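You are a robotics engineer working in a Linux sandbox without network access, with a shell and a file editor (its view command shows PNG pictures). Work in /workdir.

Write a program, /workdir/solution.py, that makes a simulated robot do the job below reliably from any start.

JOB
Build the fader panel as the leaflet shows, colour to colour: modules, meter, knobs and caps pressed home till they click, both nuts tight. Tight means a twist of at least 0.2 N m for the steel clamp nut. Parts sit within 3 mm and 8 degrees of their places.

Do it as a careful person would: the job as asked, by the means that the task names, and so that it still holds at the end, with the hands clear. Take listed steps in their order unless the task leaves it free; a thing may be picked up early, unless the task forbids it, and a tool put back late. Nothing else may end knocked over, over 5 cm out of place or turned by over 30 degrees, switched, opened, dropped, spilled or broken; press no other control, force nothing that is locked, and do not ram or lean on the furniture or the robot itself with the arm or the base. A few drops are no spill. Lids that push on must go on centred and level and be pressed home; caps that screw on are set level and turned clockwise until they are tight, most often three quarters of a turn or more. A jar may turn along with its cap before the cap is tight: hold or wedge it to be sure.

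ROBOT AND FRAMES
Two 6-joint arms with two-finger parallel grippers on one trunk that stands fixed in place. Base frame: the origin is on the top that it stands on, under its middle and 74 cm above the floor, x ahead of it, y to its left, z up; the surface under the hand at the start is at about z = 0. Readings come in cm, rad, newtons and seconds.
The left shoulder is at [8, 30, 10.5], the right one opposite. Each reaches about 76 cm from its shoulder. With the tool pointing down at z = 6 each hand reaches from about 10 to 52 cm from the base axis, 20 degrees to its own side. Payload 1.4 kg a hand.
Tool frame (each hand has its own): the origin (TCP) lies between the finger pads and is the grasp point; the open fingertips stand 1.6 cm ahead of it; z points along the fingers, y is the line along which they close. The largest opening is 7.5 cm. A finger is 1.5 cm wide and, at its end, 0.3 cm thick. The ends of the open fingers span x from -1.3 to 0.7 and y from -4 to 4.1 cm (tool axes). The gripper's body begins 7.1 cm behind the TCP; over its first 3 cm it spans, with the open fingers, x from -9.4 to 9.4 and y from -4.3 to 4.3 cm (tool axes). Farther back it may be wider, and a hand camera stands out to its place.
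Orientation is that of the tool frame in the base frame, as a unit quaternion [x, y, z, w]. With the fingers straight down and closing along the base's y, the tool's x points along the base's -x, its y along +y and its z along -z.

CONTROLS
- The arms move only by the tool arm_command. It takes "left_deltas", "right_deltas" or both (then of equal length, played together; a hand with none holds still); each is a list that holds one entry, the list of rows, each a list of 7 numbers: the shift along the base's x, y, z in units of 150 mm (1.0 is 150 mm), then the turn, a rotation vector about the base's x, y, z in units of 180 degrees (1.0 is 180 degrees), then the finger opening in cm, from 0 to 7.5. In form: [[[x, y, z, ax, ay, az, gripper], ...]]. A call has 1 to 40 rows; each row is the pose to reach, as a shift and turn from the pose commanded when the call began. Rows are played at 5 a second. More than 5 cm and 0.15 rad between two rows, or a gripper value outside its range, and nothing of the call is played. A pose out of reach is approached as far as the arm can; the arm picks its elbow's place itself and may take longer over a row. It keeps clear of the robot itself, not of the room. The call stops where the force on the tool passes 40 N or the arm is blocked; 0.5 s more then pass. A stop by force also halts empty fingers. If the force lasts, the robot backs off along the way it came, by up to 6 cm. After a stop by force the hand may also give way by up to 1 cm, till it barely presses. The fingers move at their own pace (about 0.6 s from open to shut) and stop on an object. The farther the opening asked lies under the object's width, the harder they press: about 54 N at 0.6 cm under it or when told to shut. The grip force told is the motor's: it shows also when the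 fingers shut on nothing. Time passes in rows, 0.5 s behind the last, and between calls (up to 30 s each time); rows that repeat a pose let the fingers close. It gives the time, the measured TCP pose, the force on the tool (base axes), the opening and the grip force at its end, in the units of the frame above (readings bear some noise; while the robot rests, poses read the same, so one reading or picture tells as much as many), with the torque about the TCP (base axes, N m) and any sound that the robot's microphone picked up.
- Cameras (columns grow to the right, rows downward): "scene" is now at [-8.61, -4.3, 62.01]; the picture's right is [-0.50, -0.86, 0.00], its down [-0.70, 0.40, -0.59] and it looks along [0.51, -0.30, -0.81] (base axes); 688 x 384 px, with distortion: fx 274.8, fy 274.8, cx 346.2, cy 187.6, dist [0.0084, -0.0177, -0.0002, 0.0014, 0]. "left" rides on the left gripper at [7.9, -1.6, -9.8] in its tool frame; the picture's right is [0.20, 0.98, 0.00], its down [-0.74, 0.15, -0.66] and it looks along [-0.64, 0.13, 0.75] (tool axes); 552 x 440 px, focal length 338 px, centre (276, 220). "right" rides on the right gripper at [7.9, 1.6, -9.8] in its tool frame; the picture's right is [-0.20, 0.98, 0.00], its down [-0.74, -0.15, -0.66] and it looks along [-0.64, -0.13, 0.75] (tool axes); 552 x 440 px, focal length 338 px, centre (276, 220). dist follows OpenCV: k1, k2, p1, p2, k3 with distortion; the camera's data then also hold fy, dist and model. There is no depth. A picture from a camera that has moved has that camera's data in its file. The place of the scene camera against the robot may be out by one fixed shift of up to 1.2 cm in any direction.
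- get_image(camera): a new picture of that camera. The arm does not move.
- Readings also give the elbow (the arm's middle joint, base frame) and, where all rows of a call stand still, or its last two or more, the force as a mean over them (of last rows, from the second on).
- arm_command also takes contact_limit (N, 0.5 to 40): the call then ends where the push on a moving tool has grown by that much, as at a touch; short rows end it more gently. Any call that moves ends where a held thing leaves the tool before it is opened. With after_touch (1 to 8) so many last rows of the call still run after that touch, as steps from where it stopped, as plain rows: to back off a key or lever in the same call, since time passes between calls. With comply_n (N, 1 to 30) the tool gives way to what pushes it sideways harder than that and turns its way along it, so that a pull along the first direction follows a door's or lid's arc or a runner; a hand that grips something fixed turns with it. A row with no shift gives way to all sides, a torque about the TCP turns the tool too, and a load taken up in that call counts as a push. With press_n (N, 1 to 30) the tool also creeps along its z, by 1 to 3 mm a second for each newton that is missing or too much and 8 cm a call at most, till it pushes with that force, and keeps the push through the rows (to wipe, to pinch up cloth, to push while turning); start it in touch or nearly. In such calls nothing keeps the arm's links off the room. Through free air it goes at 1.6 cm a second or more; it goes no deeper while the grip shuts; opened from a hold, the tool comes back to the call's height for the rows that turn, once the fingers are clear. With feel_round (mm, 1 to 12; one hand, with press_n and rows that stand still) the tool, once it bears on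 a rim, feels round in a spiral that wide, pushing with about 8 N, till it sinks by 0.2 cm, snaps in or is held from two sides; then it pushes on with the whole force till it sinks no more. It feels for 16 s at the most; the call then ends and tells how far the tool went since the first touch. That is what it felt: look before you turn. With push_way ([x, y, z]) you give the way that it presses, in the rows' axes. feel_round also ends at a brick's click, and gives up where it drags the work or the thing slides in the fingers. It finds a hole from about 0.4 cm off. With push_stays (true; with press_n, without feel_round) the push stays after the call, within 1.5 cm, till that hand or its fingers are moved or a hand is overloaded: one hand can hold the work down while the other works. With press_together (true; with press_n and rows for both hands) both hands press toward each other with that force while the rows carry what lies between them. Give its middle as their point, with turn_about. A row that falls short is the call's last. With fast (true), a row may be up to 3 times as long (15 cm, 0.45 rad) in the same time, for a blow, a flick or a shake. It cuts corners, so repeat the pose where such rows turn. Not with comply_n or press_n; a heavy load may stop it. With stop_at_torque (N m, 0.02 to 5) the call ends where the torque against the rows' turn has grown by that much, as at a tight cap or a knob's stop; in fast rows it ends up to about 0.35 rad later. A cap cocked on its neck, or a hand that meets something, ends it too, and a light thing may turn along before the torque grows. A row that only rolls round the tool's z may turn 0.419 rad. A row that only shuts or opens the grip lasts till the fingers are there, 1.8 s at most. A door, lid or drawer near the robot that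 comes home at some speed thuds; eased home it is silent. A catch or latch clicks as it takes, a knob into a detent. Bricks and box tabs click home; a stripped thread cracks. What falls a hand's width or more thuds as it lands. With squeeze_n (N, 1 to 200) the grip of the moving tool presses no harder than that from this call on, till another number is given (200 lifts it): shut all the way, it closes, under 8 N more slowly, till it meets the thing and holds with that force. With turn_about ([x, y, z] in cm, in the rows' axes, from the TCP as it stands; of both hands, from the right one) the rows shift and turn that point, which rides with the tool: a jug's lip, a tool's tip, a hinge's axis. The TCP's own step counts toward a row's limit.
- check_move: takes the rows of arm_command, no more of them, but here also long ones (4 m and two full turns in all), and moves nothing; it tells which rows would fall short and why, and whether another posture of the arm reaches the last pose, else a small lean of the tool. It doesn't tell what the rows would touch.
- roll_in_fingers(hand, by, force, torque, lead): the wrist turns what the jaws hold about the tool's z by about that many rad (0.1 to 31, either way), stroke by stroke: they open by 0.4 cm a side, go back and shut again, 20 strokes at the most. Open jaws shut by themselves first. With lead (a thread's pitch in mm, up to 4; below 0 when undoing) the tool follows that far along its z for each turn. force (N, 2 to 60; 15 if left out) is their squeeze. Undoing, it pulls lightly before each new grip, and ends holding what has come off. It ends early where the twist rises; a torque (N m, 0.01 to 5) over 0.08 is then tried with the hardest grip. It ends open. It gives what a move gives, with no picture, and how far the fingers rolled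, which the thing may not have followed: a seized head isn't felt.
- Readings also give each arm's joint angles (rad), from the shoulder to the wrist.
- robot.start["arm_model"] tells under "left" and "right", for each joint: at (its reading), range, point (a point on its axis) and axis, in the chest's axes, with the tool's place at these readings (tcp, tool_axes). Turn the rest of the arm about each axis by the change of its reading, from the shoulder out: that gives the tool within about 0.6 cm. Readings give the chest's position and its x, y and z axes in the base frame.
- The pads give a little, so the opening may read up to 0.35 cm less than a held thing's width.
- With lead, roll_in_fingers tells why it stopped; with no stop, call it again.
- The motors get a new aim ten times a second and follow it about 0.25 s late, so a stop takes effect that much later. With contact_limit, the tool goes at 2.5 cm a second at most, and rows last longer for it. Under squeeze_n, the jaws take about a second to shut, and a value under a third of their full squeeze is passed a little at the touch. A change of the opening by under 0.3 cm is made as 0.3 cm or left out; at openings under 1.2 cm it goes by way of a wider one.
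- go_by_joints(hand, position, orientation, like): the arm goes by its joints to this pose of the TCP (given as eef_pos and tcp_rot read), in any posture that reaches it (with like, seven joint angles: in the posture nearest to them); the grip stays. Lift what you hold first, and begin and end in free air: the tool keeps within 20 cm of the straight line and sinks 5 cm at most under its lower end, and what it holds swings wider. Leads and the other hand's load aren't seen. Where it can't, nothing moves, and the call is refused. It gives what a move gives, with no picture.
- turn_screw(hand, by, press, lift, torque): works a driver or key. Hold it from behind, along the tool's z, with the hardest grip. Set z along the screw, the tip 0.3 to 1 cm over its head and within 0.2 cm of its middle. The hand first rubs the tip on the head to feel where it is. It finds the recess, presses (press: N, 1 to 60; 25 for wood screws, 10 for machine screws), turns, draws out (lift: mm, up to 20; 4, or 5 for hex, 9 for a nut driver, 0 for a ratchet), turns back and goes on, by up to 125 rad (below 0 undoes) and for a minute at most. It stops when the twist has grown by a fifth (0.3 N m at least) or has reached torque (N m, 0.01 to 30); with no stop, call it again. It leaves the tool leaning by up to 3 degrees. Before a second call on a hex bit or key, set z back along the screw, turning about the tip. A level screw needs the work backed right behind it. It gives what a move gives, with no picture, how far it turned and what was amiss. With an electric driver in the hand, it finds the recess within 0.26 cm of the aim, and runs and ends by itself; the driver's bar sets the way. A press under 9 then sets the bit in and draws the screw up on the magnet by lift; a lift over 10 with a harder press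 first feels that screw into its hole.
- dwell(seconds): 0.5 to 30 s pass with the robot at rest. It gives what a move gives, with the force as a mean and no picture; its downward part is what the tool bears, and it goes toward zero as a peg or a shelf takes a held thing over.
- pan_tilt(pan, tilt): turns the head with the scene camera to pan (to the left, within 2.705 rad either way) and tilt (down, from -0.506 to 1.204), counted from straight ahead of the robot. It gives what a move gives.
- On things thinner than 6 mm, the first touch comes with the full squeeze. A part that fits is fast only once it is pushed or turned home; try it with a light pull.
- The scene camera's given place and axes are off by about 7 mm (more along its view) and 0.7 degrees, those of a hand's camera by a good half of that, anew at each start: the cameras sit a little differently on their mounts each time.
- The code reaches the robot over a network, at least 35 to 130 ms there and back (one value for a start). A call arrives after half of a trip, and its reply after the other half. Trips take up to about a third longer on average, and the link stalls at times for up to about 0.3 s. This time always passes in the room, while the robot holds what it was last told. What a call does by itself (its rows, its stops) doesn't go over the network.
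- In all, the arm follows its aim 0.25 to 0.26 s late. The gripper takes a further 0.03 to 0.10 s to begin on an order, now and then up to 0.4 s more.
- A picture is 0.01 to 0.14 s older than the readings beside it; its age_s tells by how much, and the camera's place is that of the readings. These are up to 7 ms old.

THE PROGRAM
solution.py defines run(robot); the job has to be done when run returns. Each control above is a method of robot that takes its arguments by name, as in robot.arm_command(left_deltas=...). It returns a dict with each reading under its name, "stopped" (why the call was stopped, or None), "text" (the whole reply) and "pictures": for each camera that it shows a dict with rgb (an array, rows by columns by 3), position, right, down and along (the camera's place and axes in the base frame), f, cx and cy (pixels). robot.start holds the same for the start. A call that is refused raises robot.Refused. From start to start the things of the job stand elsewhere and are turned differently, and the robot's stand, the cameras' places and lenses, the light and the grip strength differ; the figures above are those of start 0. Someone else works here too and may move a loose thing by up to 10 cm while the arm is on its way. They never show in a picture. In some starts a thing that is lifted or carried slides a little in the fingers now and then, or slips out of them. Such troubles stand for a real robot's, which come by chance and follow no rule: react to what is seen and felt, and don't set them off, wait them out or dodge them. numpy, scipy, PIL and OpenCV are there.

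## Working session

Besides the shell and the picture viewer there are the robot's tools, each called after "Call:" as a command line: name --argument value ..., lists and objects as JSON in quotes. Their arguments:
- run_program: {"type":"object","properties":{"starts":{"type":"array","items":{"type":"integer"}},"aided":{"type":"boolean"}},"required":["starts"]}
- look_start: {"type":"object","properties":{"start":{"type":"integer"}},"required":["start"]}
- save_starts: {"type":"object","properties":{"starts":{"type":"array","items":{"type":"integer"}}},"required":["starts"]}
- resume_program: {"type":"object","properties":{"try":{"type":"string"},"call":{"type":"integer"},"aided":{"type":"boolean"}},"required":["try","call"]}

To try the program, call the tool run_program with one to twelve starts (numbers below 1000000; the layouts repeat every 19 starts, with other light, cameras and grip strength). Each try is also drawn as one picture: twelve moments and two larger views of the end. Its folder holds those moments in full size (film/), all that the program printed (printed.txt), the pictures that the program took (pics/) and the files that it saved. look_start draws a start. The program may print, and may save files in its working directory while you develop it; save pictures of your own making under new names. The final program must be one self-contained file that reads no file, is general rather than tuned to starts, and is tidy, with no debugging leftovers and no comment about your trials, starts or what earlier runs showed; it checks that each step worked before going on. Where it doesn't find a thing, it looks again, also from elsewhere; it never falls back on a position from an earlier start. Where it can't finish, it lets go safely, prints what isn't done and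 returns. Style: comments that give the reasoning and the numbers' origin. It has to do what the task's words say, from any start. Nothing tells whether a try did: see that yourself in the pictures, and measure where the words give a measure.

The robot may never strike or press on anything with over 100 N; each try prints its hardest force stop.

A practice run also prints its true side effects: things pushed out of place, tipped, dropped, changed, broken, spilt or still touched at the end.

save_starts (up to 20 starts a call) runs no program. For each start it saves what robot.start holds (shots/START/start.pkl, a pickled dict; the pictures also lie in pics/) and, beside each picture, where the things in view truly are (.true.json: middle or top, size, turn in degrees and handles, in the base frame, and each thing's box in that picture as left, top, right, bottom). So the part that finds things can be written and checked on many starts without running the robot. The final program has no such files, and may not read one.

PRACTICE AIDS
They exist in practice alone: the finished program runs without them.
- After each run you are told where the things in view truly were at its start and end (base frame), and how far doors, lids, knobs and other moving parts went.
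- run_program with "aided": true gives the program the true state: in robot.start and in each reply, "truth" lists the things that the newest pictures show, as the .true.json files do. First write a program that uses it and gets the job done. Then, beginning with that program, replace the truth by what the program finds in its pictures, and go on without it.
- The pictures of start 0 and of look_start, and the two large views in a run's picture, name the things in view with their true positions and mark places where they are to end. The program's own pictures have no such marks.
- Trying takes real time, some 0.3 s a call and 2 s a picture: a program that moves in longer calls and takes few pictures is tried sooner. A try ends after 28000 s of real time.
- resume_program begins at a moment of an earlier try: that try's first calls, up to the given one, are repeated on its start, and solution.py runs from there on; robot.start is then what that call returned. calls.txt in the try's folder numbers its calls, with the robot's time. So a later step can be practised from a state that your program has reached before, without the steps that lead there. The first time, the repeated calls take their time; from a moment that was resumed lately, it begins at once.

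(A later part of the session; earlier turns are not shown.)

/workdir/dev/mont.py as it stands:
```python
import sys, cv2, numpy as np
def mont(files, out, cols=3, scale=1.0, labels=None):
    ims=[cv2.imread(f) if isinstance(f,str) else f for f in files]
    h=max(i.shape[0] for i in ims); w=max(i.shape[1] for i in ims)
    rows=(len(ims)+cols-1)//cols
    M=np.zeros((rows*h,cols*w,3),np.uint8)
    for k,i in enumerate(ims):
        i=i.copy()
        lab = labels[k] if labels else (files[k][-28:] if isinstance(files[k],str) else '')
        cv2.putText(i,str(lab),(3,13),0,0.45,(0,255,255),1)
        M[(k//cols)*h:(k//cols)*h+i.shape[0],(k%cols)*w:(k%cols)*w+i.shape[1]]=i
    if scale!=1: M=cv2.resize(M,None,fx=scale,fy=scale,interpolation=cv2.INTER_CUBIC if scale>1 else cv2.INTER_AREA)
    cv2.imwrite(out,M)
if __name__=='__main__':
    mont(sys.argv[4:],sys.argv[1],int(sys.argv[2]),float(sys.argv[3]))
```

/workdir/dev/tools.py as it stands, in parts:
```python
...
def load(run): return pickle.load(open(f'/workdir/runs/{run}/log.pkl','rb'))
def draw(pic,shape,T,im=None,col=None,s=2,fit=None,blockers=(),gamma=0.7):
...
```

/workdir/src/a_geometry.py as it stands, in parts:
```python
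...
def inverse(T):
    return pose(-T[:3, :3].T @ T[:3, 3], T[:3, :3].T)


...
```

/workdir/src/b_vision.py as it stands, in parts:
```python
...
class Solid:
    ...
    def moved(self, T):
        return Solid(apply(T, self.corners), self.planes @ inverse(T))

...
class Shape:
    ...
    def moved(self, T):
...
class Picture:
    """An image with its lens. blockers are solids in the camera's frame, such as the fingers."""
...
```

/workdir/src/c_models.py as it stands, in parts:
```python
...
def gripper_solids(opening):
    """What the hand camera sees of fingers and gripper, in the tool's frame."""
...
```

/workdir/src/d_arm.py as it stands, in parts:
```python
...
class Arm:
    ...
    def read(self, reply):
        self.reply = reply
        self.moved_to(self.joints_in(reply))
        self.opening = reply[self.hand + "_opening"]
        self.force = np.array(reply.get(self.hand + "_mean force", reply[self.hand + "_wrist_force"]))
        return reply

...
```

```bash
cd /workdir; cut -c1-230 runs/015_start6/dev.txt | head -230
```

```text
5 6s    fingers 7.5 0.72
7 10s    look left 0.82 525 1.7 [ 0.48 -1.51 -0.41] [ 1.01 -2.08 -3.21]
9 12s    look left 0.85 439 6.1 [0.31 0.23 0.06] [0.15 0.55 1.13]
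10 12s    fingers 4.99 0.75
12 16s    look left 0.88 608 6.0 [ 0.22  0.09 -0.18] [ 1.02  0.26 -0.32]
13 16s    fingers 2.99 0.72
15 19s    look left 0.91 590 2.6 [-0.12 -0.1   0.2 ] [-0.19  0.01 -0.19]
16 19s    fingers 1.79 0.69
18 22s    look left 0.83 562 4.1 [-0.13  0.08  0.34] [-0.59 -0.44  0.17]
18 22s calibrated left [ 0.08  0.2  -0.17] [ 0.61 -0.32 -0.51  0.52  1.41 -2.  ] [ 0.68 -1.34 -0.41]
21 28s    look left free 0.0 0
23 32s    look left free 0.57 101
25 35s    look left free 0.0 0
27 37s    look left free 0.0 0
29 40s    look left 0.82 174 4.3 [ 0.21 -0.02  0.24] [-0.35 -0.55  0.3 ]
31 43s    look left free 0.73 50
33 46s    look left free 0.0 0
34 46s    fingers 7.5 0.88
37 51s    look right 0.92 689 1.3 [ 0.63 -1.19 -0.29] [-0.91 -0.88 -2.87]
39 55s    look right 0.93 411 2.3 [-0.17  0.2   0.09] [0.39 0.39 0.35]
40 55s    fingers 4.99 0.75
42 60s    look right 0.9 380 2.7 [-0.13  0.04 -0.01] [-0.26 -0.09 -0.2 ]
43 60s    fingers 2.99 0.58
45 63s    look right 0.93 523 3.9 [ 0.   -0.12  0.03] [-0.16  0.25 -0.5 ]
46 63s    fingers 1.79 0.7
48 66s    look right 0.89 453 4.8 [ 0.08  0.04 -0.02] [ 0.11 -0.23  0.47]
48 66s calibrated right [-0.61  0.06  0.5 ] [ 0.32 -0.41  0.9  -0.98  1.46  3.2 ] [ 0.41 -1.19  0.15]
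51 69s    look right free 0.94 33
53 72s    look right free 0.0 0
55 75s    look right 0.89 562 5.6 [-0.14 -0.07 -0.02] [-0.2  -0.1   0.39]
57 77s    look right free 0.31 282
59 83s    look right free 0.0 0
61 87s    look right free 0.0 0
63 93s    look right 0.98 121 4.1 [ 0.08 -0.23 -0.12] [-0.55 -0.07 -0.13]
65 95s    look right 0.79 473 7.6 [-0.13  0.15 -0.05] [ 0.56  0.34 -0.22]
67 99s    look right free 0.0 0
67 99s survey [('meter', [46.1, -31.7, 2.7], 0.1), ('blue module', [30.3, 10.4, 3.1], 0.09), ('yellow module', [29.7, -45.9, 3.1], 0.12), ('clamp bar', [47.1, -14.3, 2.2], 0.14), ('green module', [30.2, 2.5, 3.1], 0.15), ('red mod
67 99s ===== red module cpu 18
67 99s  plan red module [ 30.03 -38.06   3.05] 0 0.18 True ('right', True, 0.1, 0, 4.15)
69 102s    look right 0.95 75 3.9 [0.19 0.13 0.11] [ 0.18 -0.25 -0.08]
69 102s  plan red module [ 30.28 -37.53   3.08] 0 0.1 True ('right', True, 0.0, 0, 4.15)
73 105s  at pick [ 0.07  0.06 -0.05] [ 1.4 -0.2 -1.2]
74 106s  gripped 2.53 2.55
76 108s    look right 0.86 90 3.6 [0.18 0.09 0.07] [ 0.09 -0.25  0.02] load 0.9 [ 0.2  -0.03  0.83] [ 0.12  0.06 -0.42]
78 112s    look right 0.83 240 3.9 [-0.17  0.1  -0.12] [-0.05  0.28  0.07] load 0.87 [ 0.2  -0.02  0.81] [ 0.28  0.14 -0.37]
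78 112s   aim [-0.64  0.48  0.31] [-0.21  1.21  0.23]
84 116s    look right 0.85 222 2.3 [ 0.06 -0.01 -0.09] [-0.06 -0.   -0.16] load 0.81 [ 0.2  -0.03  0.81] [ 0.3   0.11 -0.4 ]
84 116s   aim [ 0.12 -0.15  0.03] [-0.04 -0.18 -0.24]
88 118s    look right 0.86 222 1.4 [ 0.02 -0.01 -0.02] [-0.02  0.   -0.13] load 0.82 [ 0.21 -0.02  0.81] [ 0.31  0.13 -0.36]
88 118s   aim [-0.01 -0.03  0.08] [ 0.31  0.17 -0.16]
90 120s    look right 0.83 203 0.3 [ 0.07 -0.01 -0.01] [-0.02  0.01 -0.22] load 0.86 [ 0.21 -0.02  0.82] [ 0.04 -0.62 -0.25]
90 120s   down [0.03 0.03 0.23] [ 0.43 -0.82 -0.24] [ 0.4 -0.7  4.3]
92 121s    look right 0.83 202 0.4 [-0.04  0.02  0.1 ] [ 0.19  0.19 -0.19] load 0.87 [ 0.2  -0.02  0.82] [ 0.13 -0.43 -0.26]
92 121s   press 14 [0.03 0.02 0.18] [ 0.3  -0.63 -0.21] [-2.7 -1.3 12.9]
93 122s    ! arm_command None ['heard: snap']
94 122s    look right 0.83 200 0.6 [-0.02  0.06  0.13] [ 0.26  0.21 -0.14] load 0.89 [ 0.21 -0.02  0.81] [-0.12  0.28 -0.22]
94 122s   press 20 [-0.01  0.02  0.09] [ 0.5   0.07 -0.2 ] [-2.2 -0.8 20.4]
99 126s    look right 0.68 322 2.1 [-0.03  0.05 -0.09] [-0.01  0.1   0.02]
99 126s  confirm red module 0.94 [-0.02  0.01  0.1 ] [ 0.24  0.02 -0.33]
99 126s ===== yellow module cpu 20
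99 126s  plan yellow module [ 30.34 -45.53   3.15] 0 0.28 True ('right', True, 0.0, 0, 4.15)
101 130s    look right free 0.88 19
101 130s  plan yellow module [ 30.44 -45.49   3.11] 0 0.08 True ('right', True, 0.0, 0, 4.15)
103 133s  at pick [ 0.11 -0.03 -0.03] [-0.3 -0.6  0.3]
104 134s  gripped 2.53 2.55
106 135s    look right free 0.89 16 load 0.84 [ 0.33 -0.01  0.93] [-0.37  0.17 -0.35]
108 139s    look right 0.88 307 4.9 [-0.14  0.08  0.13] [0.05 0.01 0.23] load 0.84 [ 0.33 -0.01  0.93] [-0.03  0.19 -0.24]
108 139s   aim [-0.55  0.13  0.66] [-0.56  0.37  0.3 ]
114 143s    look right 0.84 291 2.1 [-0.01 -0.07 -0.08] [-0.11  0.1  -0.08] load 0.81 [ 0.34 -0.02  0.92] [-0.07  0.2  -0.25]
114 143s   aim [ 0.18 -0.21 -0.33] [-0.06 -0.09 -0.07]
119 146s    look right 0.85 294 1.3 [ 0.04 -0.03 -0.01] [-0.02 -0.04 -0.08] load 0.81 [ 0.34 -0.02  0.93] [-0.06  0.15 -0.22]
119 146s   aim [ 0.08  0.06 -0.01] [ 0.86 -0.14 -0.09]
121 148s    look right 0.83 297 0.8 [ 0.01 -0.19  0.17] [ 0.14 -0.16 -0.15] load 0.9 [ 0.35 -0.02  0.91] [-0.3   1.78 -0.26]
121 148s   down [0.39 0.25 2.45] [ 1.94 -0.56 -0.01] [ 3.  -0.8 17.1]
123 149s    look right 0.8 289 4.4 [ 0.13 -0.03 -0.11] [ 0.03 -0.06 -0.19] load 0.84 [ 0.35 -0.02  0.9 ] [-0.01  1.95 -0.19]
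123 149s   aim [-0.01 -0.04 -0.25] [-0.05  0.35 -0.14]
125 151s    look right 0.81 282 0.4 [-0.03 -0.09  0.09] [ 0.08 -0.2  -0.12] load 0.87 [ 0.33 -0.01  0.94] [-0.4  -0.82 -0.28]
125 151s   down [ 0.03 -0.04  0.44] [ 0.46 -2.89  0.16] [ 1.8 -1.3  3.7]
127 152s    look right 0.82 278 0.5 [ 0.03 -0.01  0.11] [ 0.29 -0.26 -0.06] load 0.87 [ 0.34 -0.02  0.9 ] [-0.34  2.36 -0.16]
127 152s   press 14 [-0.06 -0.04  0.16] [ 0.46 -0.06  0.1 ] [ 0.5  0.4 14.2]
128 153s    ! arm_command None ['heard: snap']
129 153s    look right 0.78 288 0.6 [-0.07  0.07  0.13] [ 0.4  -0.12  0.16] load 0.89 [ 0.34 -0.02  0.9 ] [-0.26  2.52 -0.04]
129 153s   press 20 [-0.04 -0.02  0.06] [ 0.31 -0.08  0.18] [-4.3 -0.5 19.5]
134 157s    look right 0.77 387 2.7 [-0.05 -0.05 -0.09] [-0.16  0.13  0.13]
134 157s  confirm yellow module 0.93 [-0.04  0.    0.09] [ 0.25 -0.02  0.03]
134 157s ===== blue module cpu 21
134 157s  plan blue module [30.29 10.43  3.05] 0 0.09 True ('right', True, 1.8, 12, 3.52)
136 162s    look right free 0.0 0
136 162s  plan blue module [29.86 10.72  3.3 ] 0 0.2 True ('right', True, 1.6, 12, 3.52)
140 165s  at pick [-0.08 -0.08 -0.04] [ 1.6  2.7 -0.1]
141 166s  gripped 1.93 1.92
143 168s    look right free 0.0 0 load 0.7 [ 0.08 -0.01  1.18] [-0.07  0.51 -0.41]
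145 172s    look right 0.76 343 4.4 [-0.12  0.13  0.03] [0.01 0.04 0.34] load 0.75 [ 0.11 -0.    1.17] [-0.05 -0.63 -0.41]
145 172s   aim [-0.55 -0.03  0.34] [0.79 1.15 0.36]
151 176s    look right 0.69 327 5.4 [ 0.   -0.15 -0.11] [-0.4   0.05  0.15] load 0.7 [0.09 0.   1.19] [ 0.   -0.52 -0.23]
151 176s   aim [ 0.06 -0.29 -0.18] [-0.67 -0.42 -0.18]
155 178s    look right 0.72 338 1.8 [-0.02 -0.03 -0.04] [-0.15  0.11 -0.05] load 0.71 [0.11 0.01 1.18] [ 0.01 -0.19 -0.26]
155 178s   aim [-0.06  0.02  0.14] [ 0.06 -0.49 -0.08]
157 181s    look right 0.72 422 1.2 [ 0.2   0.16 -0.12] [-0.49  0.48  0.61] load 0.67 [0.1  0.01 1.19] [-0.02 -1.11 -0.29]
157 181s   down [0.04 0.11 0.11] [0.64 0.76 0.71] [-0.1  0.2  3.7]
159 182s    look right 0.73 421 1.1 [ 0.18  0.16 -0.05] [-0.44  0.45  0.59] load 0.69 [0.1  0.01 1.19] [-0.01 -0.74 -0.24]
159 182s   press 14 [0.04 0.09 0.09] [0.2  0.8  0.66] [-0.2  1.3 15.4]
160 183s    ! arm_command None ['heard: snap']
161 183s    look right 0.74 425 1.1 [0.21 0.18 0.01] [-0.37  0.37  0.63] load 0.71 [0.09 0.01 1.19] [ 0.16  0.78 -0.15]
161 183s   press 20 [ 0.01 -0.02 -0.  ] [-1.3   0.63  0.59] [-1.1 -0.4 20.8]
166 187s    look right 0.73 624 3.4 [ 0.08 -0.08  0.02] [-0.13 -0.1   0.09]
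166 187s  confirm blue module 0.87 [ 0.01 -0.    0.03] [0.7  0.16 0.48]
166 187s ===== green module cpu 23
166 187s  plan green module [30.22  2.49  3.05] 0 0.15 True ('right', True, 0.5, 6, 4.15)
168 192s    look right 0.75 250 2.9 [-0.1  -0.07 -0.1 ] [-0.21  0.2  -0.03]
168 192s  plan green module [29.89  2.55  3.1 ] 0 0.09 True ('right', True, 0.2, 6, 4.15)
172 196s  at pick [0.14 0.16 0.21] [1.5 2.6 1.1]
173 196s  gripped 2.53 2.55
175 198s    look right 0.74 274 1.5 [ 0.03 -0.02 -0.01] [-0.08 -0.05  0.07] load 0.76 [ 0.27 -0.02  1.35] [ 0.7  -0.43 -0.25]
177 202s    look right 0.88 364 4.6 [-0.02 -0.13  0.11] [-0.12 -0.07 -0.15] load 0.85 [0.26 0.   1.34] [-0.14 -4.   -0.08]
177 202s   aim [-0.04 -0.08  0.7 ] [ 0.57 -2.86 -0.52]
182 205s    look right 0.86 357 1.0 [-0.01  0.01 -0.04] [-0.02  0.07 -0.01] load 0.9 [ 0.27 -0.    1.34] [ 0.07 -4.15 -0.05]
182 205s   aim [-0.02  0.12 -0.13] [-0.35  0.2  -0.32]
185 206s    look right 0.85 353 2.8 [-0.1  -0.06 -0.  ] [-0.14  0.16  0.01] load 0.9 [0.27 0.   1.33] [ 0.05 -4.12 -0.07]
185 206s   aim [-0.07 -0.08 -0.05] [-0.8   0.07 -0.05]
187 209s    look right 0.86 319 0.5 [0.06 0.07 0.  ] [-0.15 -0.21  0.31] load 0.84 [ 0.26 -0.01  1.37] [ 0.08 -4.49 -0.01]
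187 209s   down [0.03 0.01 0.18] [-0.28 -0.38  0.43] [-0.4  0.9  4.7]
188 210s    ! arm_command None ['heard: snap']
189 210s    look right 0.84 316 0.7 [-0.01  0.14  0.15] [ 0.09 -0.21  0.24] load 0.88 [ 0.27 -0.    1.34] [ 0.03 -3.46 -0.03]
189 210s   press 14 [-0.01 -0.    0.05] [-0.18  0.1   0.37] [-0.9  0.8 19.6]
194 214s    look right 0.76 433 1.5 [-0.03  0.02 -0.04] [-0.04  0.06  0.1 ]
194 214s  confirm green module 0.9 [-0.03 -0.    0.05] [0.23 0.05 0.18]
194 214s ===== None meter cpu 25
194 214s  plan meter [ 46.37 -31.44   2.74] 0 0.11 True ('right', True, 0.1, 0, 6.76)
196 216s    look right free 0.0 0
196 216s  plan meter [ 46.58 -31.28   2.93] 0 0.13 True ('right', True, 0.1, 0, 6.76)
200 220s  at pick [ 0.11 -0.03 -0.06] [ 2.6 -1.4  1. ]
201 221s  gripped 5.13 5.16
203 223s    look right free 0.0 0 load 0.86 [ 0.17 -0.02  1.05] [ 0.35  0.09 -0.07]
205 226s    look right 0.84 332 3.0 [-0.03 -0.04 -0.04] [-0.02  0.13 -0.26] load 0.81 [ 0.18 -0.01  1.03] [ 0.09  0.14 -0.08]
205 226s   aim [-0.34 -0.06  0.81] [ 0.18  0.65 -0.25]
211 230s    look right 0.78 297 2.0 [-0.    0.02 -0.05] [ 0.01  0.06 -0.11] load 0.82 [ 0.19 -0.01  1.03] [ 0.25  0.17 -0.12]
211 230s   aim [ 0.14  0.05 -0.08] [ 0.2  -0.21 -0.08]
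213 230s    look right 0.8 303 1.3 [-0.01  0.01 -0.04] [-0.02  0.06 -0.03] load 0.85 [0.19 0.   1.02] [ 0.07  0.19 -0.15]
213 230s   aim [-0.04  0.01 -0.05] [0.32 0.16 0.38]
215 232s    look right 0.8 239 0.6 [0.04 0.04 0.03] [-0.15 -0.26 -0.47] load 0.81 [ 0.19 -0.    1.02] [ 0.29  0.19 -0.15]
215 232s   down [-0.08  0.03  0.2 ] [-0.58 -0.14 -0.17] [ 0.2 -0.6  6. ]
216 233s    ! arm_command None ['heard: snap']
217 233s    look right 0.82 232 0.5 [0.   0.04 0.06] [-0.08 -0.1  -0.47] load 0.8 [ 0.19 -0.    1.02] [ 0.28  0.3  -0.12]
217 233s   press 14 [-0.06 -0.    0.08] [-0.58 -0.08 -0.2 ] [ 1.7 -0.4 18.4]
222 237s    look right 0.75 370 2.6 [-0.04 -0.   -0.08] [-0.01  0.16 -0.14]
222 237s  confirm meter 0.89 [-0.02 -0.02  0.04] [-0.25  0.29  0.1 ]
222 237s ===== None clamp bar cpu 26
222 237s  plan clamp bar [ 46.94 -14.24   2.24] 0 0.14 True ('right', True, 0.5, 0, 3.6)
224 242s    look right 0.81 253 1.0 [ 0.   -0.05 -0.01] [-0.06 -0.01 -0.02]
224 242s  plan clamp bar [ 47.13 -14.39   2.25] 0 0.05 True ('right', True, 0.3, 0, 3.6)
228 246s  at pick [-0.16 -0.07 -0.16] [-1.8 -1.  -1.3]
229 246s  gripped 1.96 2.0
231 248s    look right 0.76 238 2.8 [ 0.01  0.05 -0.13] [-0.01  0.03  0.06] load 0.86 [0.04 0.02 1.18] [-0.04 -0.19  0.33]
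233 254s    look right 0.85 459 3.5 [ 0.01 -0.03 -0.13] [-0.14  0.11 -0.18] load 0.98 [0.05 0.02 1.16] [-0.02 -0.12  0.17]
233 254s   aim [-0.04  0.09  1.  ] [-0.25  0.06  0.2 ]
239 258s    look right 0.83 428 1.2 [ 0.01 -0.05 -0.03] [-0.07  0.01 -0.05] load 0.98 [0.04 0.01 1.15] [-0.03 -0.09  0.18]
239 258s   aim [0.13 0.08 0.13] [ 0.18 -0.32  0.1 ]
243 261s    look right 0.86 430 0.9 [ 0.01 -0.04 -0.  ] [-0.04 -0.01 -0.03] load 0.98 [0.03 0.02 1.15] [-0.02 -0.05  0.19]
243 261s   aim [-0.02 -0.    0.04] [-0.05 -0.03  0.1 ]
245 263s    look right 0.78 362 0.6 [ 0.07 -0.03 -0.03] [ 0.1  -0.43 -0.29] load 0.69 [0.16 0.01 1.2 ] [-0.02  1.68  0.71]
245 263s   down [ 0.03 -0.17  0.09] [-1.8  -0.27 -0.79] [-0.4 -0.3  2.4]
247 264s    look right 0.75 357 0.8 [ 0.1  -0.08  0.01] [ 0.   -0.61 -0.36] load 0.66 [0.14 0.01 1.18] [0.04 2.05 0.71]
247 264s   press 4 [ 0.02 -0.17  0.08] [-2.11 -0.39 -0.87] [2.1 1.3 7.9]
252 268s    look right 0.75 540 3.3 [ 0.08 -0.05 -0.08] [-0.1  -0.05 -0.16]
252 268s  confirm clamp bar 0.8 [ 0.03 -0.01  0.06] [-0.08  0.32 -0.07]
252 268s ===== None nut cpu 27
252 268s  plan nut [ 47.55 -45.31   1.62] 1 0.25 True ('right', True, 0.4, 0, 4.18)
254 272s    look right free 0.99 14
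254 272s  plan nut [ 47.36 -44.96   1.49] 1 0.25 True ('right', True, 0.3, 0, 4.18)
256 274s  at pick [ 0.09  0.   -0.05] [ 2.5 -1.2  1. ]
257 275s  gripped 2.46 2.58
259 277s    look right free 0.97 18 load 0.69 [-0.46 -0.14  1.68] [0. 0. 0.]
261 282s    look right 0.79 845 4.4 [-0.06 -0.17 -0.11] [-0.24  0.36 -0.14] load 0.59 [-0.47 -0.15  1.7 ] [0.33 0.75 0.02]
261 282s   aim [-0.45 -0.26  0.62] [0.06 1.47 0.01]
267 287s    look right 0.79 758 3.1 [-0.07 -0.11 -0.09] [-0.19  0.25  0.01] load 0.6 [-0.4  -0.13  1.6 ] [-0.01  1.59  0.02]
267 287s   aim [-0.1   0.19  0.11] [ 1.24  0.47 -1.42]
269 288s    look right 0.8 764 2.7 [-0.09 -0.03 -0.05] [-0.05  0.25 -0.07] load 0.63 [-0.63 -0.17  1.87] [ 0.16 -1.02  0.04]
269 288s   aim [-0.02 -0.22 -0.21] [-1.84 -0.52 -0.57]
272 290s    look right 0.8 762 2.2 [-0.03 -0.08 -0.04] [-0.09  0.14  0.03] load 0.65 [-0.57 -0.16  1.8 ] [ 0.13 -0.39  0.02]
272 290s   aim [0.04 0.04 0.12] [-0.57 -0.5  -0.05]
274 291s    look right 0.78 637 0.5 [ 0.1  -0.02  0.07] [ 0.19 -0.26  0.06] load 0.62 [-0.57 -0.17  1.8 ] [ 0.06 -0.93  0.02]
274 291s   down [0.26 0.02 0.41] [ 0.13 -0.58 -0.04] [0.9 0.8 4.5]
275 309s    ! roll_in_fingers the grip shut on nothing ['fingers rolled: 0.0', 'strokes: 0', 'stopped: the grip shut on nothing']
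276 309s    look right 0.8 634 0.3 [ 0.   -0.06 -0.09] [-0.02  0.15  0.05] load 0.43 [-0.24 -0.24  1.94] [0. 0. 0.]
276 309s   rolled time_s: 309.2
left_eef_pos: [25.66, 37.07, 14.02]
left_tcp_rot: [-0.17, 0.985, -0.007, 0.016]
left_wrist_force: [-0.3, -0.1, -0.6]
left_mean force: [-0.06, -0.07, -0.06]
left_wrist_torque: [-0.03, -0.02, 0.02]
left_opening: 7.5
left_gripper_force: 0.1
left_joint angles: [-0.356, -0.099, 0.0, 1.854, 1.356, 1.552, -0.014]
left_elbow: [5.4, 29.81, 36.8]
right_eef_pos: [37.9, -3.11, 8.34]
right_tcp_rot: [0.539, 0.841, 0.017, -0.043]
right_wrist_force: [-0.3, -0.3, 1.1]
right_mean force: [-0.45, 0.16, 0.79]
right_wrist_torque: [0.02, -0.05, -0.05]
right_opening: 0.53
right_gripper_force: 21.5
right_joint angles: [0.559, 0.545, 0.0, 1.312, 1.29, 1.478, 1.698]
right_elbow: [19.3, -21.71, 33.1]
chest position: [0.03, 0.01, 10.51]
chest axes: [[1.0, 0.0, 0.0], [0.0, 1.0, 0.0], [0.0, 0.0, 1.0]]
head pan, tilt: [-0.251, 1.038]
fingers rolled: 0.0
strokes: 0
stopped: the grip shut on nothing
277 333s    ! roll_in_fingers the arm has no room for the strokes ['fingers rolled: 0.052', 'strokes: 3', 'stopped: the arm has no room for the strokes']
278 333s    look right 0.74 592 0.7 [ 0.11  0.05 -0.02] [ 0.51  0.05 -0.25] load 0.55 [-0.64 -0.17  1.72] [0.72 1.95 0.12]
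278 333s   rolled time_s: 333.3
left_eef_pos: [25.67, 37.07, 14.02]
left_tcp_rot: [-0.17, 0.985, -0.007, 0.016]
left_wrist_force: [-0.4, -0.1, 0.3]
left_wrist_torque: [0.01, 0.0, 0.04]
left_opening: 7.5
left_gripper_force: 0.0
left_joint angles: [-0.356, -0.099, 0.0, 1.854, 1.356, 1.552, -0.014]
left_elbow: [5.4, 29.81, 36.8]
right_eef_pos: [38.01, -2.82, 7.63]
right_tcp_rot: [0.667, 0.743, 0.014, -0.045]
right_wrist_force: [3.9, 2.4, 0.1]
right_wrist_torque: [0.02, -0.14, 0.04]
right_opening: 0.57
right_gripper_force: 18.9
right_joint angles: [0.572, 0.492, 0.0, 1.419, 1.227, 1.477, 2.035]
right_elbow: [18.19, -22.1, 33.81]
chest position: [0.03, 0.01, 10.51]
```

```bash
cd /workdir; cat > dev/v.py <<'E'
"""v.py RUN n1,n2,.. [half scale cols] [o]  -> view/a.png ; crops round the TCP, turned upright; o = overlay"""
import sys,glob,json,pickle; sys.path[:0]=['/workdir/dev','/workdir/src']
from i_job import *
from mont import mont
from tools import draw
KINDS={k.name:k for k in (MODULE,METER,BAR,NUT,KNOB,FADER,KEY)}
def looks(run):
    out={}
    with open(f'/workdir/runs/{run}/looks.pkl','rb') as f:
        while True:
            try: l=pickle.load(f); out[l['n']]=l
            except EOFError: return out
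def picture(run,n,l=None):
    f=glob.glob(f'/workdir/runs/{run}/pics/{n:03d}_*.png')[0]; d=json.load(open(f[:-4]+'.json')); d['rgb']=cv2.imread(f)[...,::-1]
    p=Picture(d,f[:-4].split('_')[-1])
    if l: p.camera=l['camera']; p.blockers=[s.moved(inverse(l['mount'])) for s in gripper_solids(l['opening'])]
    return p
if __name__=='__main__':
    run=sys.argv[1]; ns=[int(v) for v in sys.argv[2].split(',')]; h,s,cols=(int(sys.argv[3]),float(sys.argv[4]),int(sys.argv[5])) if len(sys.argv)>5 else (0,1,3)
    ov=sys.argv[-1]=='o'; L=looks(run); ims=[]
    for n in ns:
        l=L.get(n); p=picture(run,n,l); im=p.rgb[...,::-1]; im=np.clip((im/max(120,np.percentile(im,99)))**.7*255,0,255).astype(np.uint8)
        im=cv2.resize(im,None,fx=s,fy=s,interpolation=cv2.INTER_CUBIC)
        if ov and l:
            if l['load']: draw(p,KINDS[l['load'][0]].shapes[l['load'][1]],inverse(l['mount'])@l['load'][2],im,s=s)
            for k,c,T,seated,d in l['things']:
                if not seated: draw(p,KINDS[k].shapes[c],inverse(p.camera)@T,im,s=s,col=(255,0,255))
        if h: H=int(h*s); u,v=int(276*s),int(200*s); im=im[v-H:v+H,u-H:u+H]
        ims.append(cv2.rotate(im,cv2.ROTATE_180) if p.name!='scene' else im)
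    mont(ims,'/workdir/view/a.png',cols,1,ns)
E
ls runs/015_start6/pics | head -4; cat runs/015_start6/pics/254_right.json | head -c 600; python3 dev/v.py 015_start6 254,259,261,272,274,276 100 2.2 3 o
```

```text
000_left.json
000_left.png
000_right.json
000_right.png
{"position": [46.97, -5.05, 16.56], "right": [0.9905, -0.1358, -0.0239], "down": [-0.0894, -0.7645, 0.6384], "along": [-0.105, -0.6302, -0.7693], "f": 338.1, "cx": 276.0, "cy": 220.0, "age_s": 0.097}Traceback (most recent call last):
  File "/workdir/dev/v.py", line 22, in <module>
    l=L.get(n); p=picture(run,n,l); im=p.rgb[...,::-1]; im=np.clip((im/max(120,np.percentile(im,99)))**.7*255,0,255).astype(np.uint8)
                  ~~~~~~~^^^^^^^^^
  File "/workdir/dev/v.py", line 14, in picture
    f=glob.glob(f'/workdir/runs/{run}/pics/{n:03d}_*.png')[0]; d=json.load(open(f[:-4]+'.json')); d['rgb']=cv2.imread(f)[...,::-1]
      ~~~~~~~~~~~~~~~~~~~~~~~~~~~~~~~~~~~~~~~~~~~~~~~~~~~~^^^
IndexError: list index out of range
```

View /workdir/view/a.png

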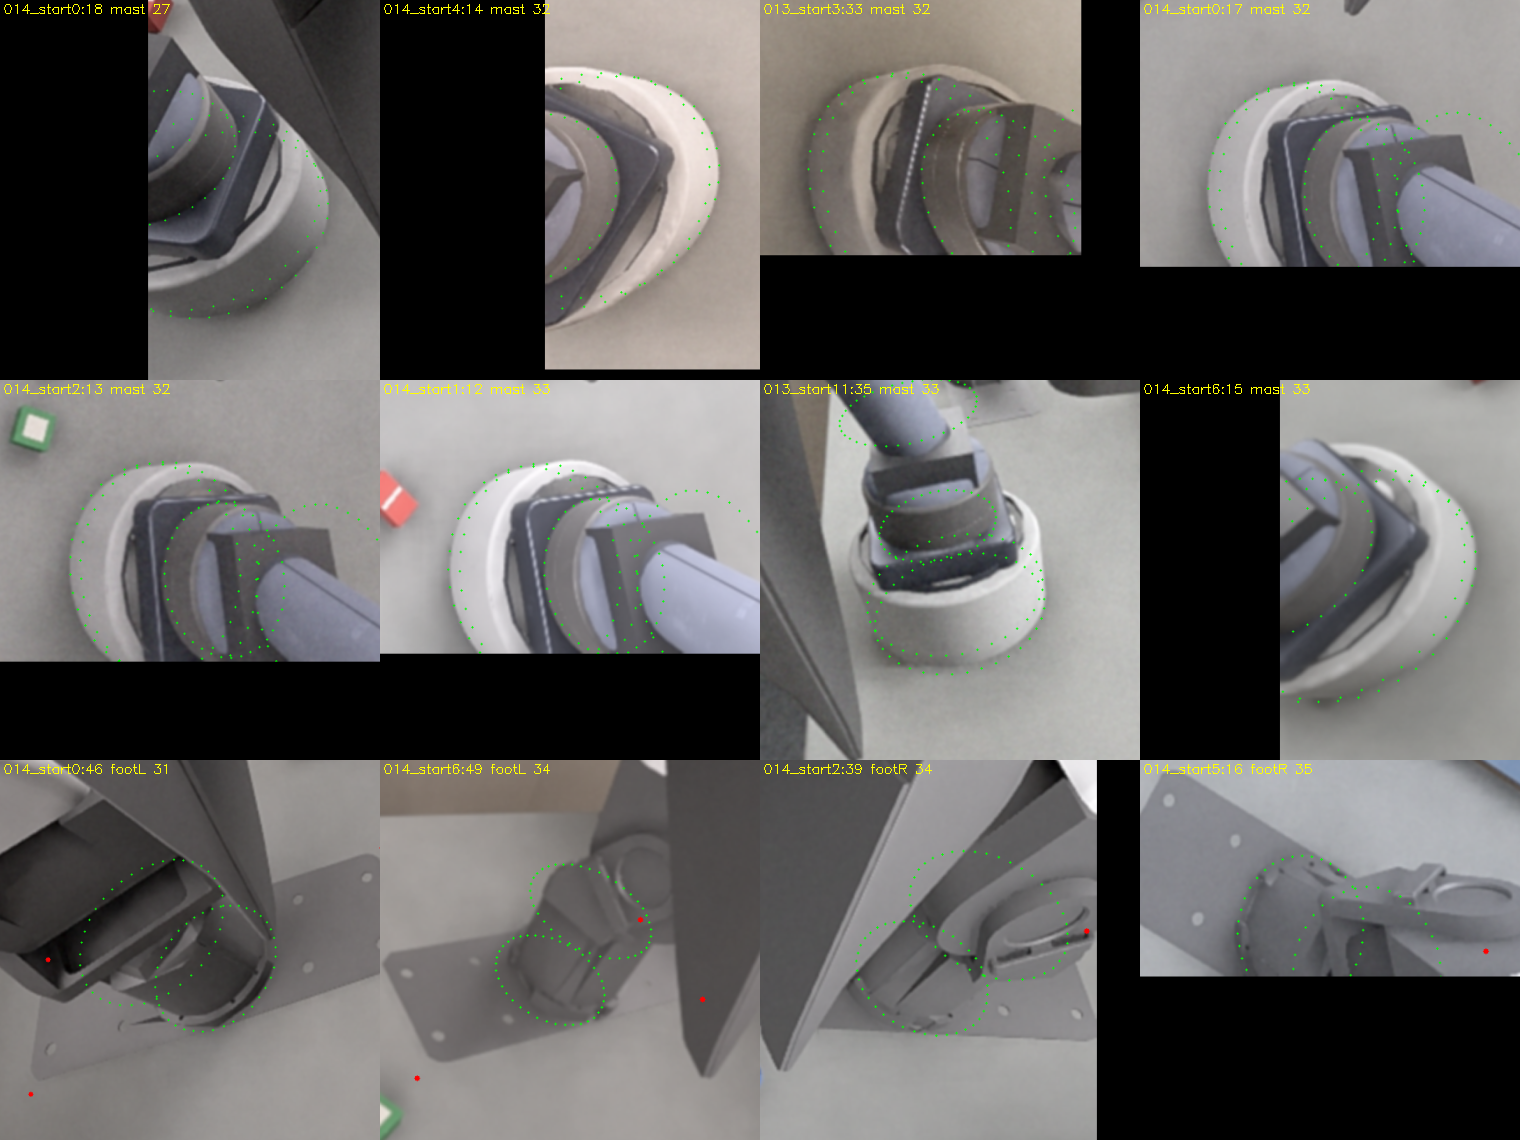

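```bash
cd /workdir; ls runs/015_start6/pics | grep png | tr '\n' ' ' | cut -c1-1500; echo; head -12 runs/015_start6/calls.txt | cut -c1-150; sed -n 250,280p runs/015_start6/calls.txt | cut -c1-130
```

```text
000_left.png 000_right.png 000_scene.png 006_left.png 008_left.png 011_left.png 012_left.png 014_left.png 015_left.png 018_left.png 019_left.png 021_left.png 022_left.png 025_left.png 027_left.png 030_left.png 032_left.png 034_left.png 037_left.png 039_left.png 040_right.png 044_right.png 047_right.png 048_right.png 051_right.png 052_right.png 054_right.png 055_right.png 058_right.png 059_right.png 061_right.png 064_right.png 066_right.png 069_right.png 072_right.png 074_right.png 077_right.png 079_right.png 082_right.png 084_right.png 092_right.png 095_right.png 101_right.png 106_right.png 108_right.png 110_right.png 112_right.png 118_right.png 120_right.png 126_right.png 129_right.png 135_right.png 140_right.png 143_right.png 145_right.png 147_right.png 149_right.png 151_right.png 157_right.png 159_right.png 167_right.png 169_right.png 176_right.png 180_right.png 182_right.png 184_right.png 186_right.png 192_right.png 194_right.png 202_right.png 204_right.png 209_right.png 212_right.png 215_right.png 217_right.png 222_right.png 224_right.png 232_right.png 234_right.png 240_right.png 242_right.png 245_right.png 247_right.png 252_right.png 254_right.png 262_right.png 264_right.png 271_right.png 275_right.png 277_right.png 279_right.png 284_right.png 286_right.png 292_right.png 294_right.png 301_right.png 303_right.png 306_right.png 308_right.png 311_right.png 314_right.png 317_right.png 321_right.png 324_left.png 326_left.png 330_left.png 333_left.png 338_left.png 341_right.p

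1 1.2 s go_by_joints
2 2.8 s arm_command
3 3.5 s go_by_joints
4 5.7 s arm_command
5 5.8 s get_image
6 9.7 s arm_command
7 9.7 s get_image
8 12.0 s arm_command
9 12.1 s get_image
10 12.2 s get_image
11 16.3 s arm_command
12 16.3 s get_image
250 267.1 s arm_command
251 268.4 s arm_command
252 268.4 s get_image
253 271.9 s arm_command
254 271.9 s get_image
255 273.7 s arm_command
256 274.4 s arm_command
257 275.4 s arm_command
258 276.7 s arm_command
259 276.8 s get_image
260 282.5 s arm_command
261 282.6 s get_image
262 283.7 s arm_command
263 284.5 s arm_command
264 285.2 s arm_command
265 286.0 s arm_command
266 286.7 s arm_command
267 286.8 s get_image
268 287.8 s arm_command
269 287.9 s get_image
270 288.8 s arm_command
271 289.6 s arm_command
272 289.6 s get_image
273 291.4 s arm_command
274 291.4 s get_image
275 309.2 s roll_in_fingers
276 309.3 s get_image
277 333.3 s roll_in_fingers
278 333.3 s get_image
279 357.6 s roll_in_fingers
280 357.6 s get_image
```

```bash
cd /workdir; python3 - <<'E'
p='dev/v.py'; s=open(p).read()
s=s.replace("""    f=glob.glob(f'/workdir/runs/{run}/pics/{n:03d}_*.png')[0];""","""    f=files(run)[n];""")
s=s.replace("def picture(","""@functools.lru_cache(None)
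def files(run):
    ns=[int(l.split()[0]) for l in open(f'/workdir/runs/{run}/calls.txt') if 'get_image' in l]
    fs=sorted((f for f in glob.glob(f'/workdir/runs/{run}/pics/*.png') if '/000_' not in f),key=lambda f:int(f.split('/')[-1].split('_')[0]))
    return dict(zip(ns[::-1],fs[::-1]))
def picture(""")
open(p,'w').write(s)
E
python3 dev/v.py 015_start6 254,259,261,272,274,276 100 2.2 3 o
```

```text
(no output)
```

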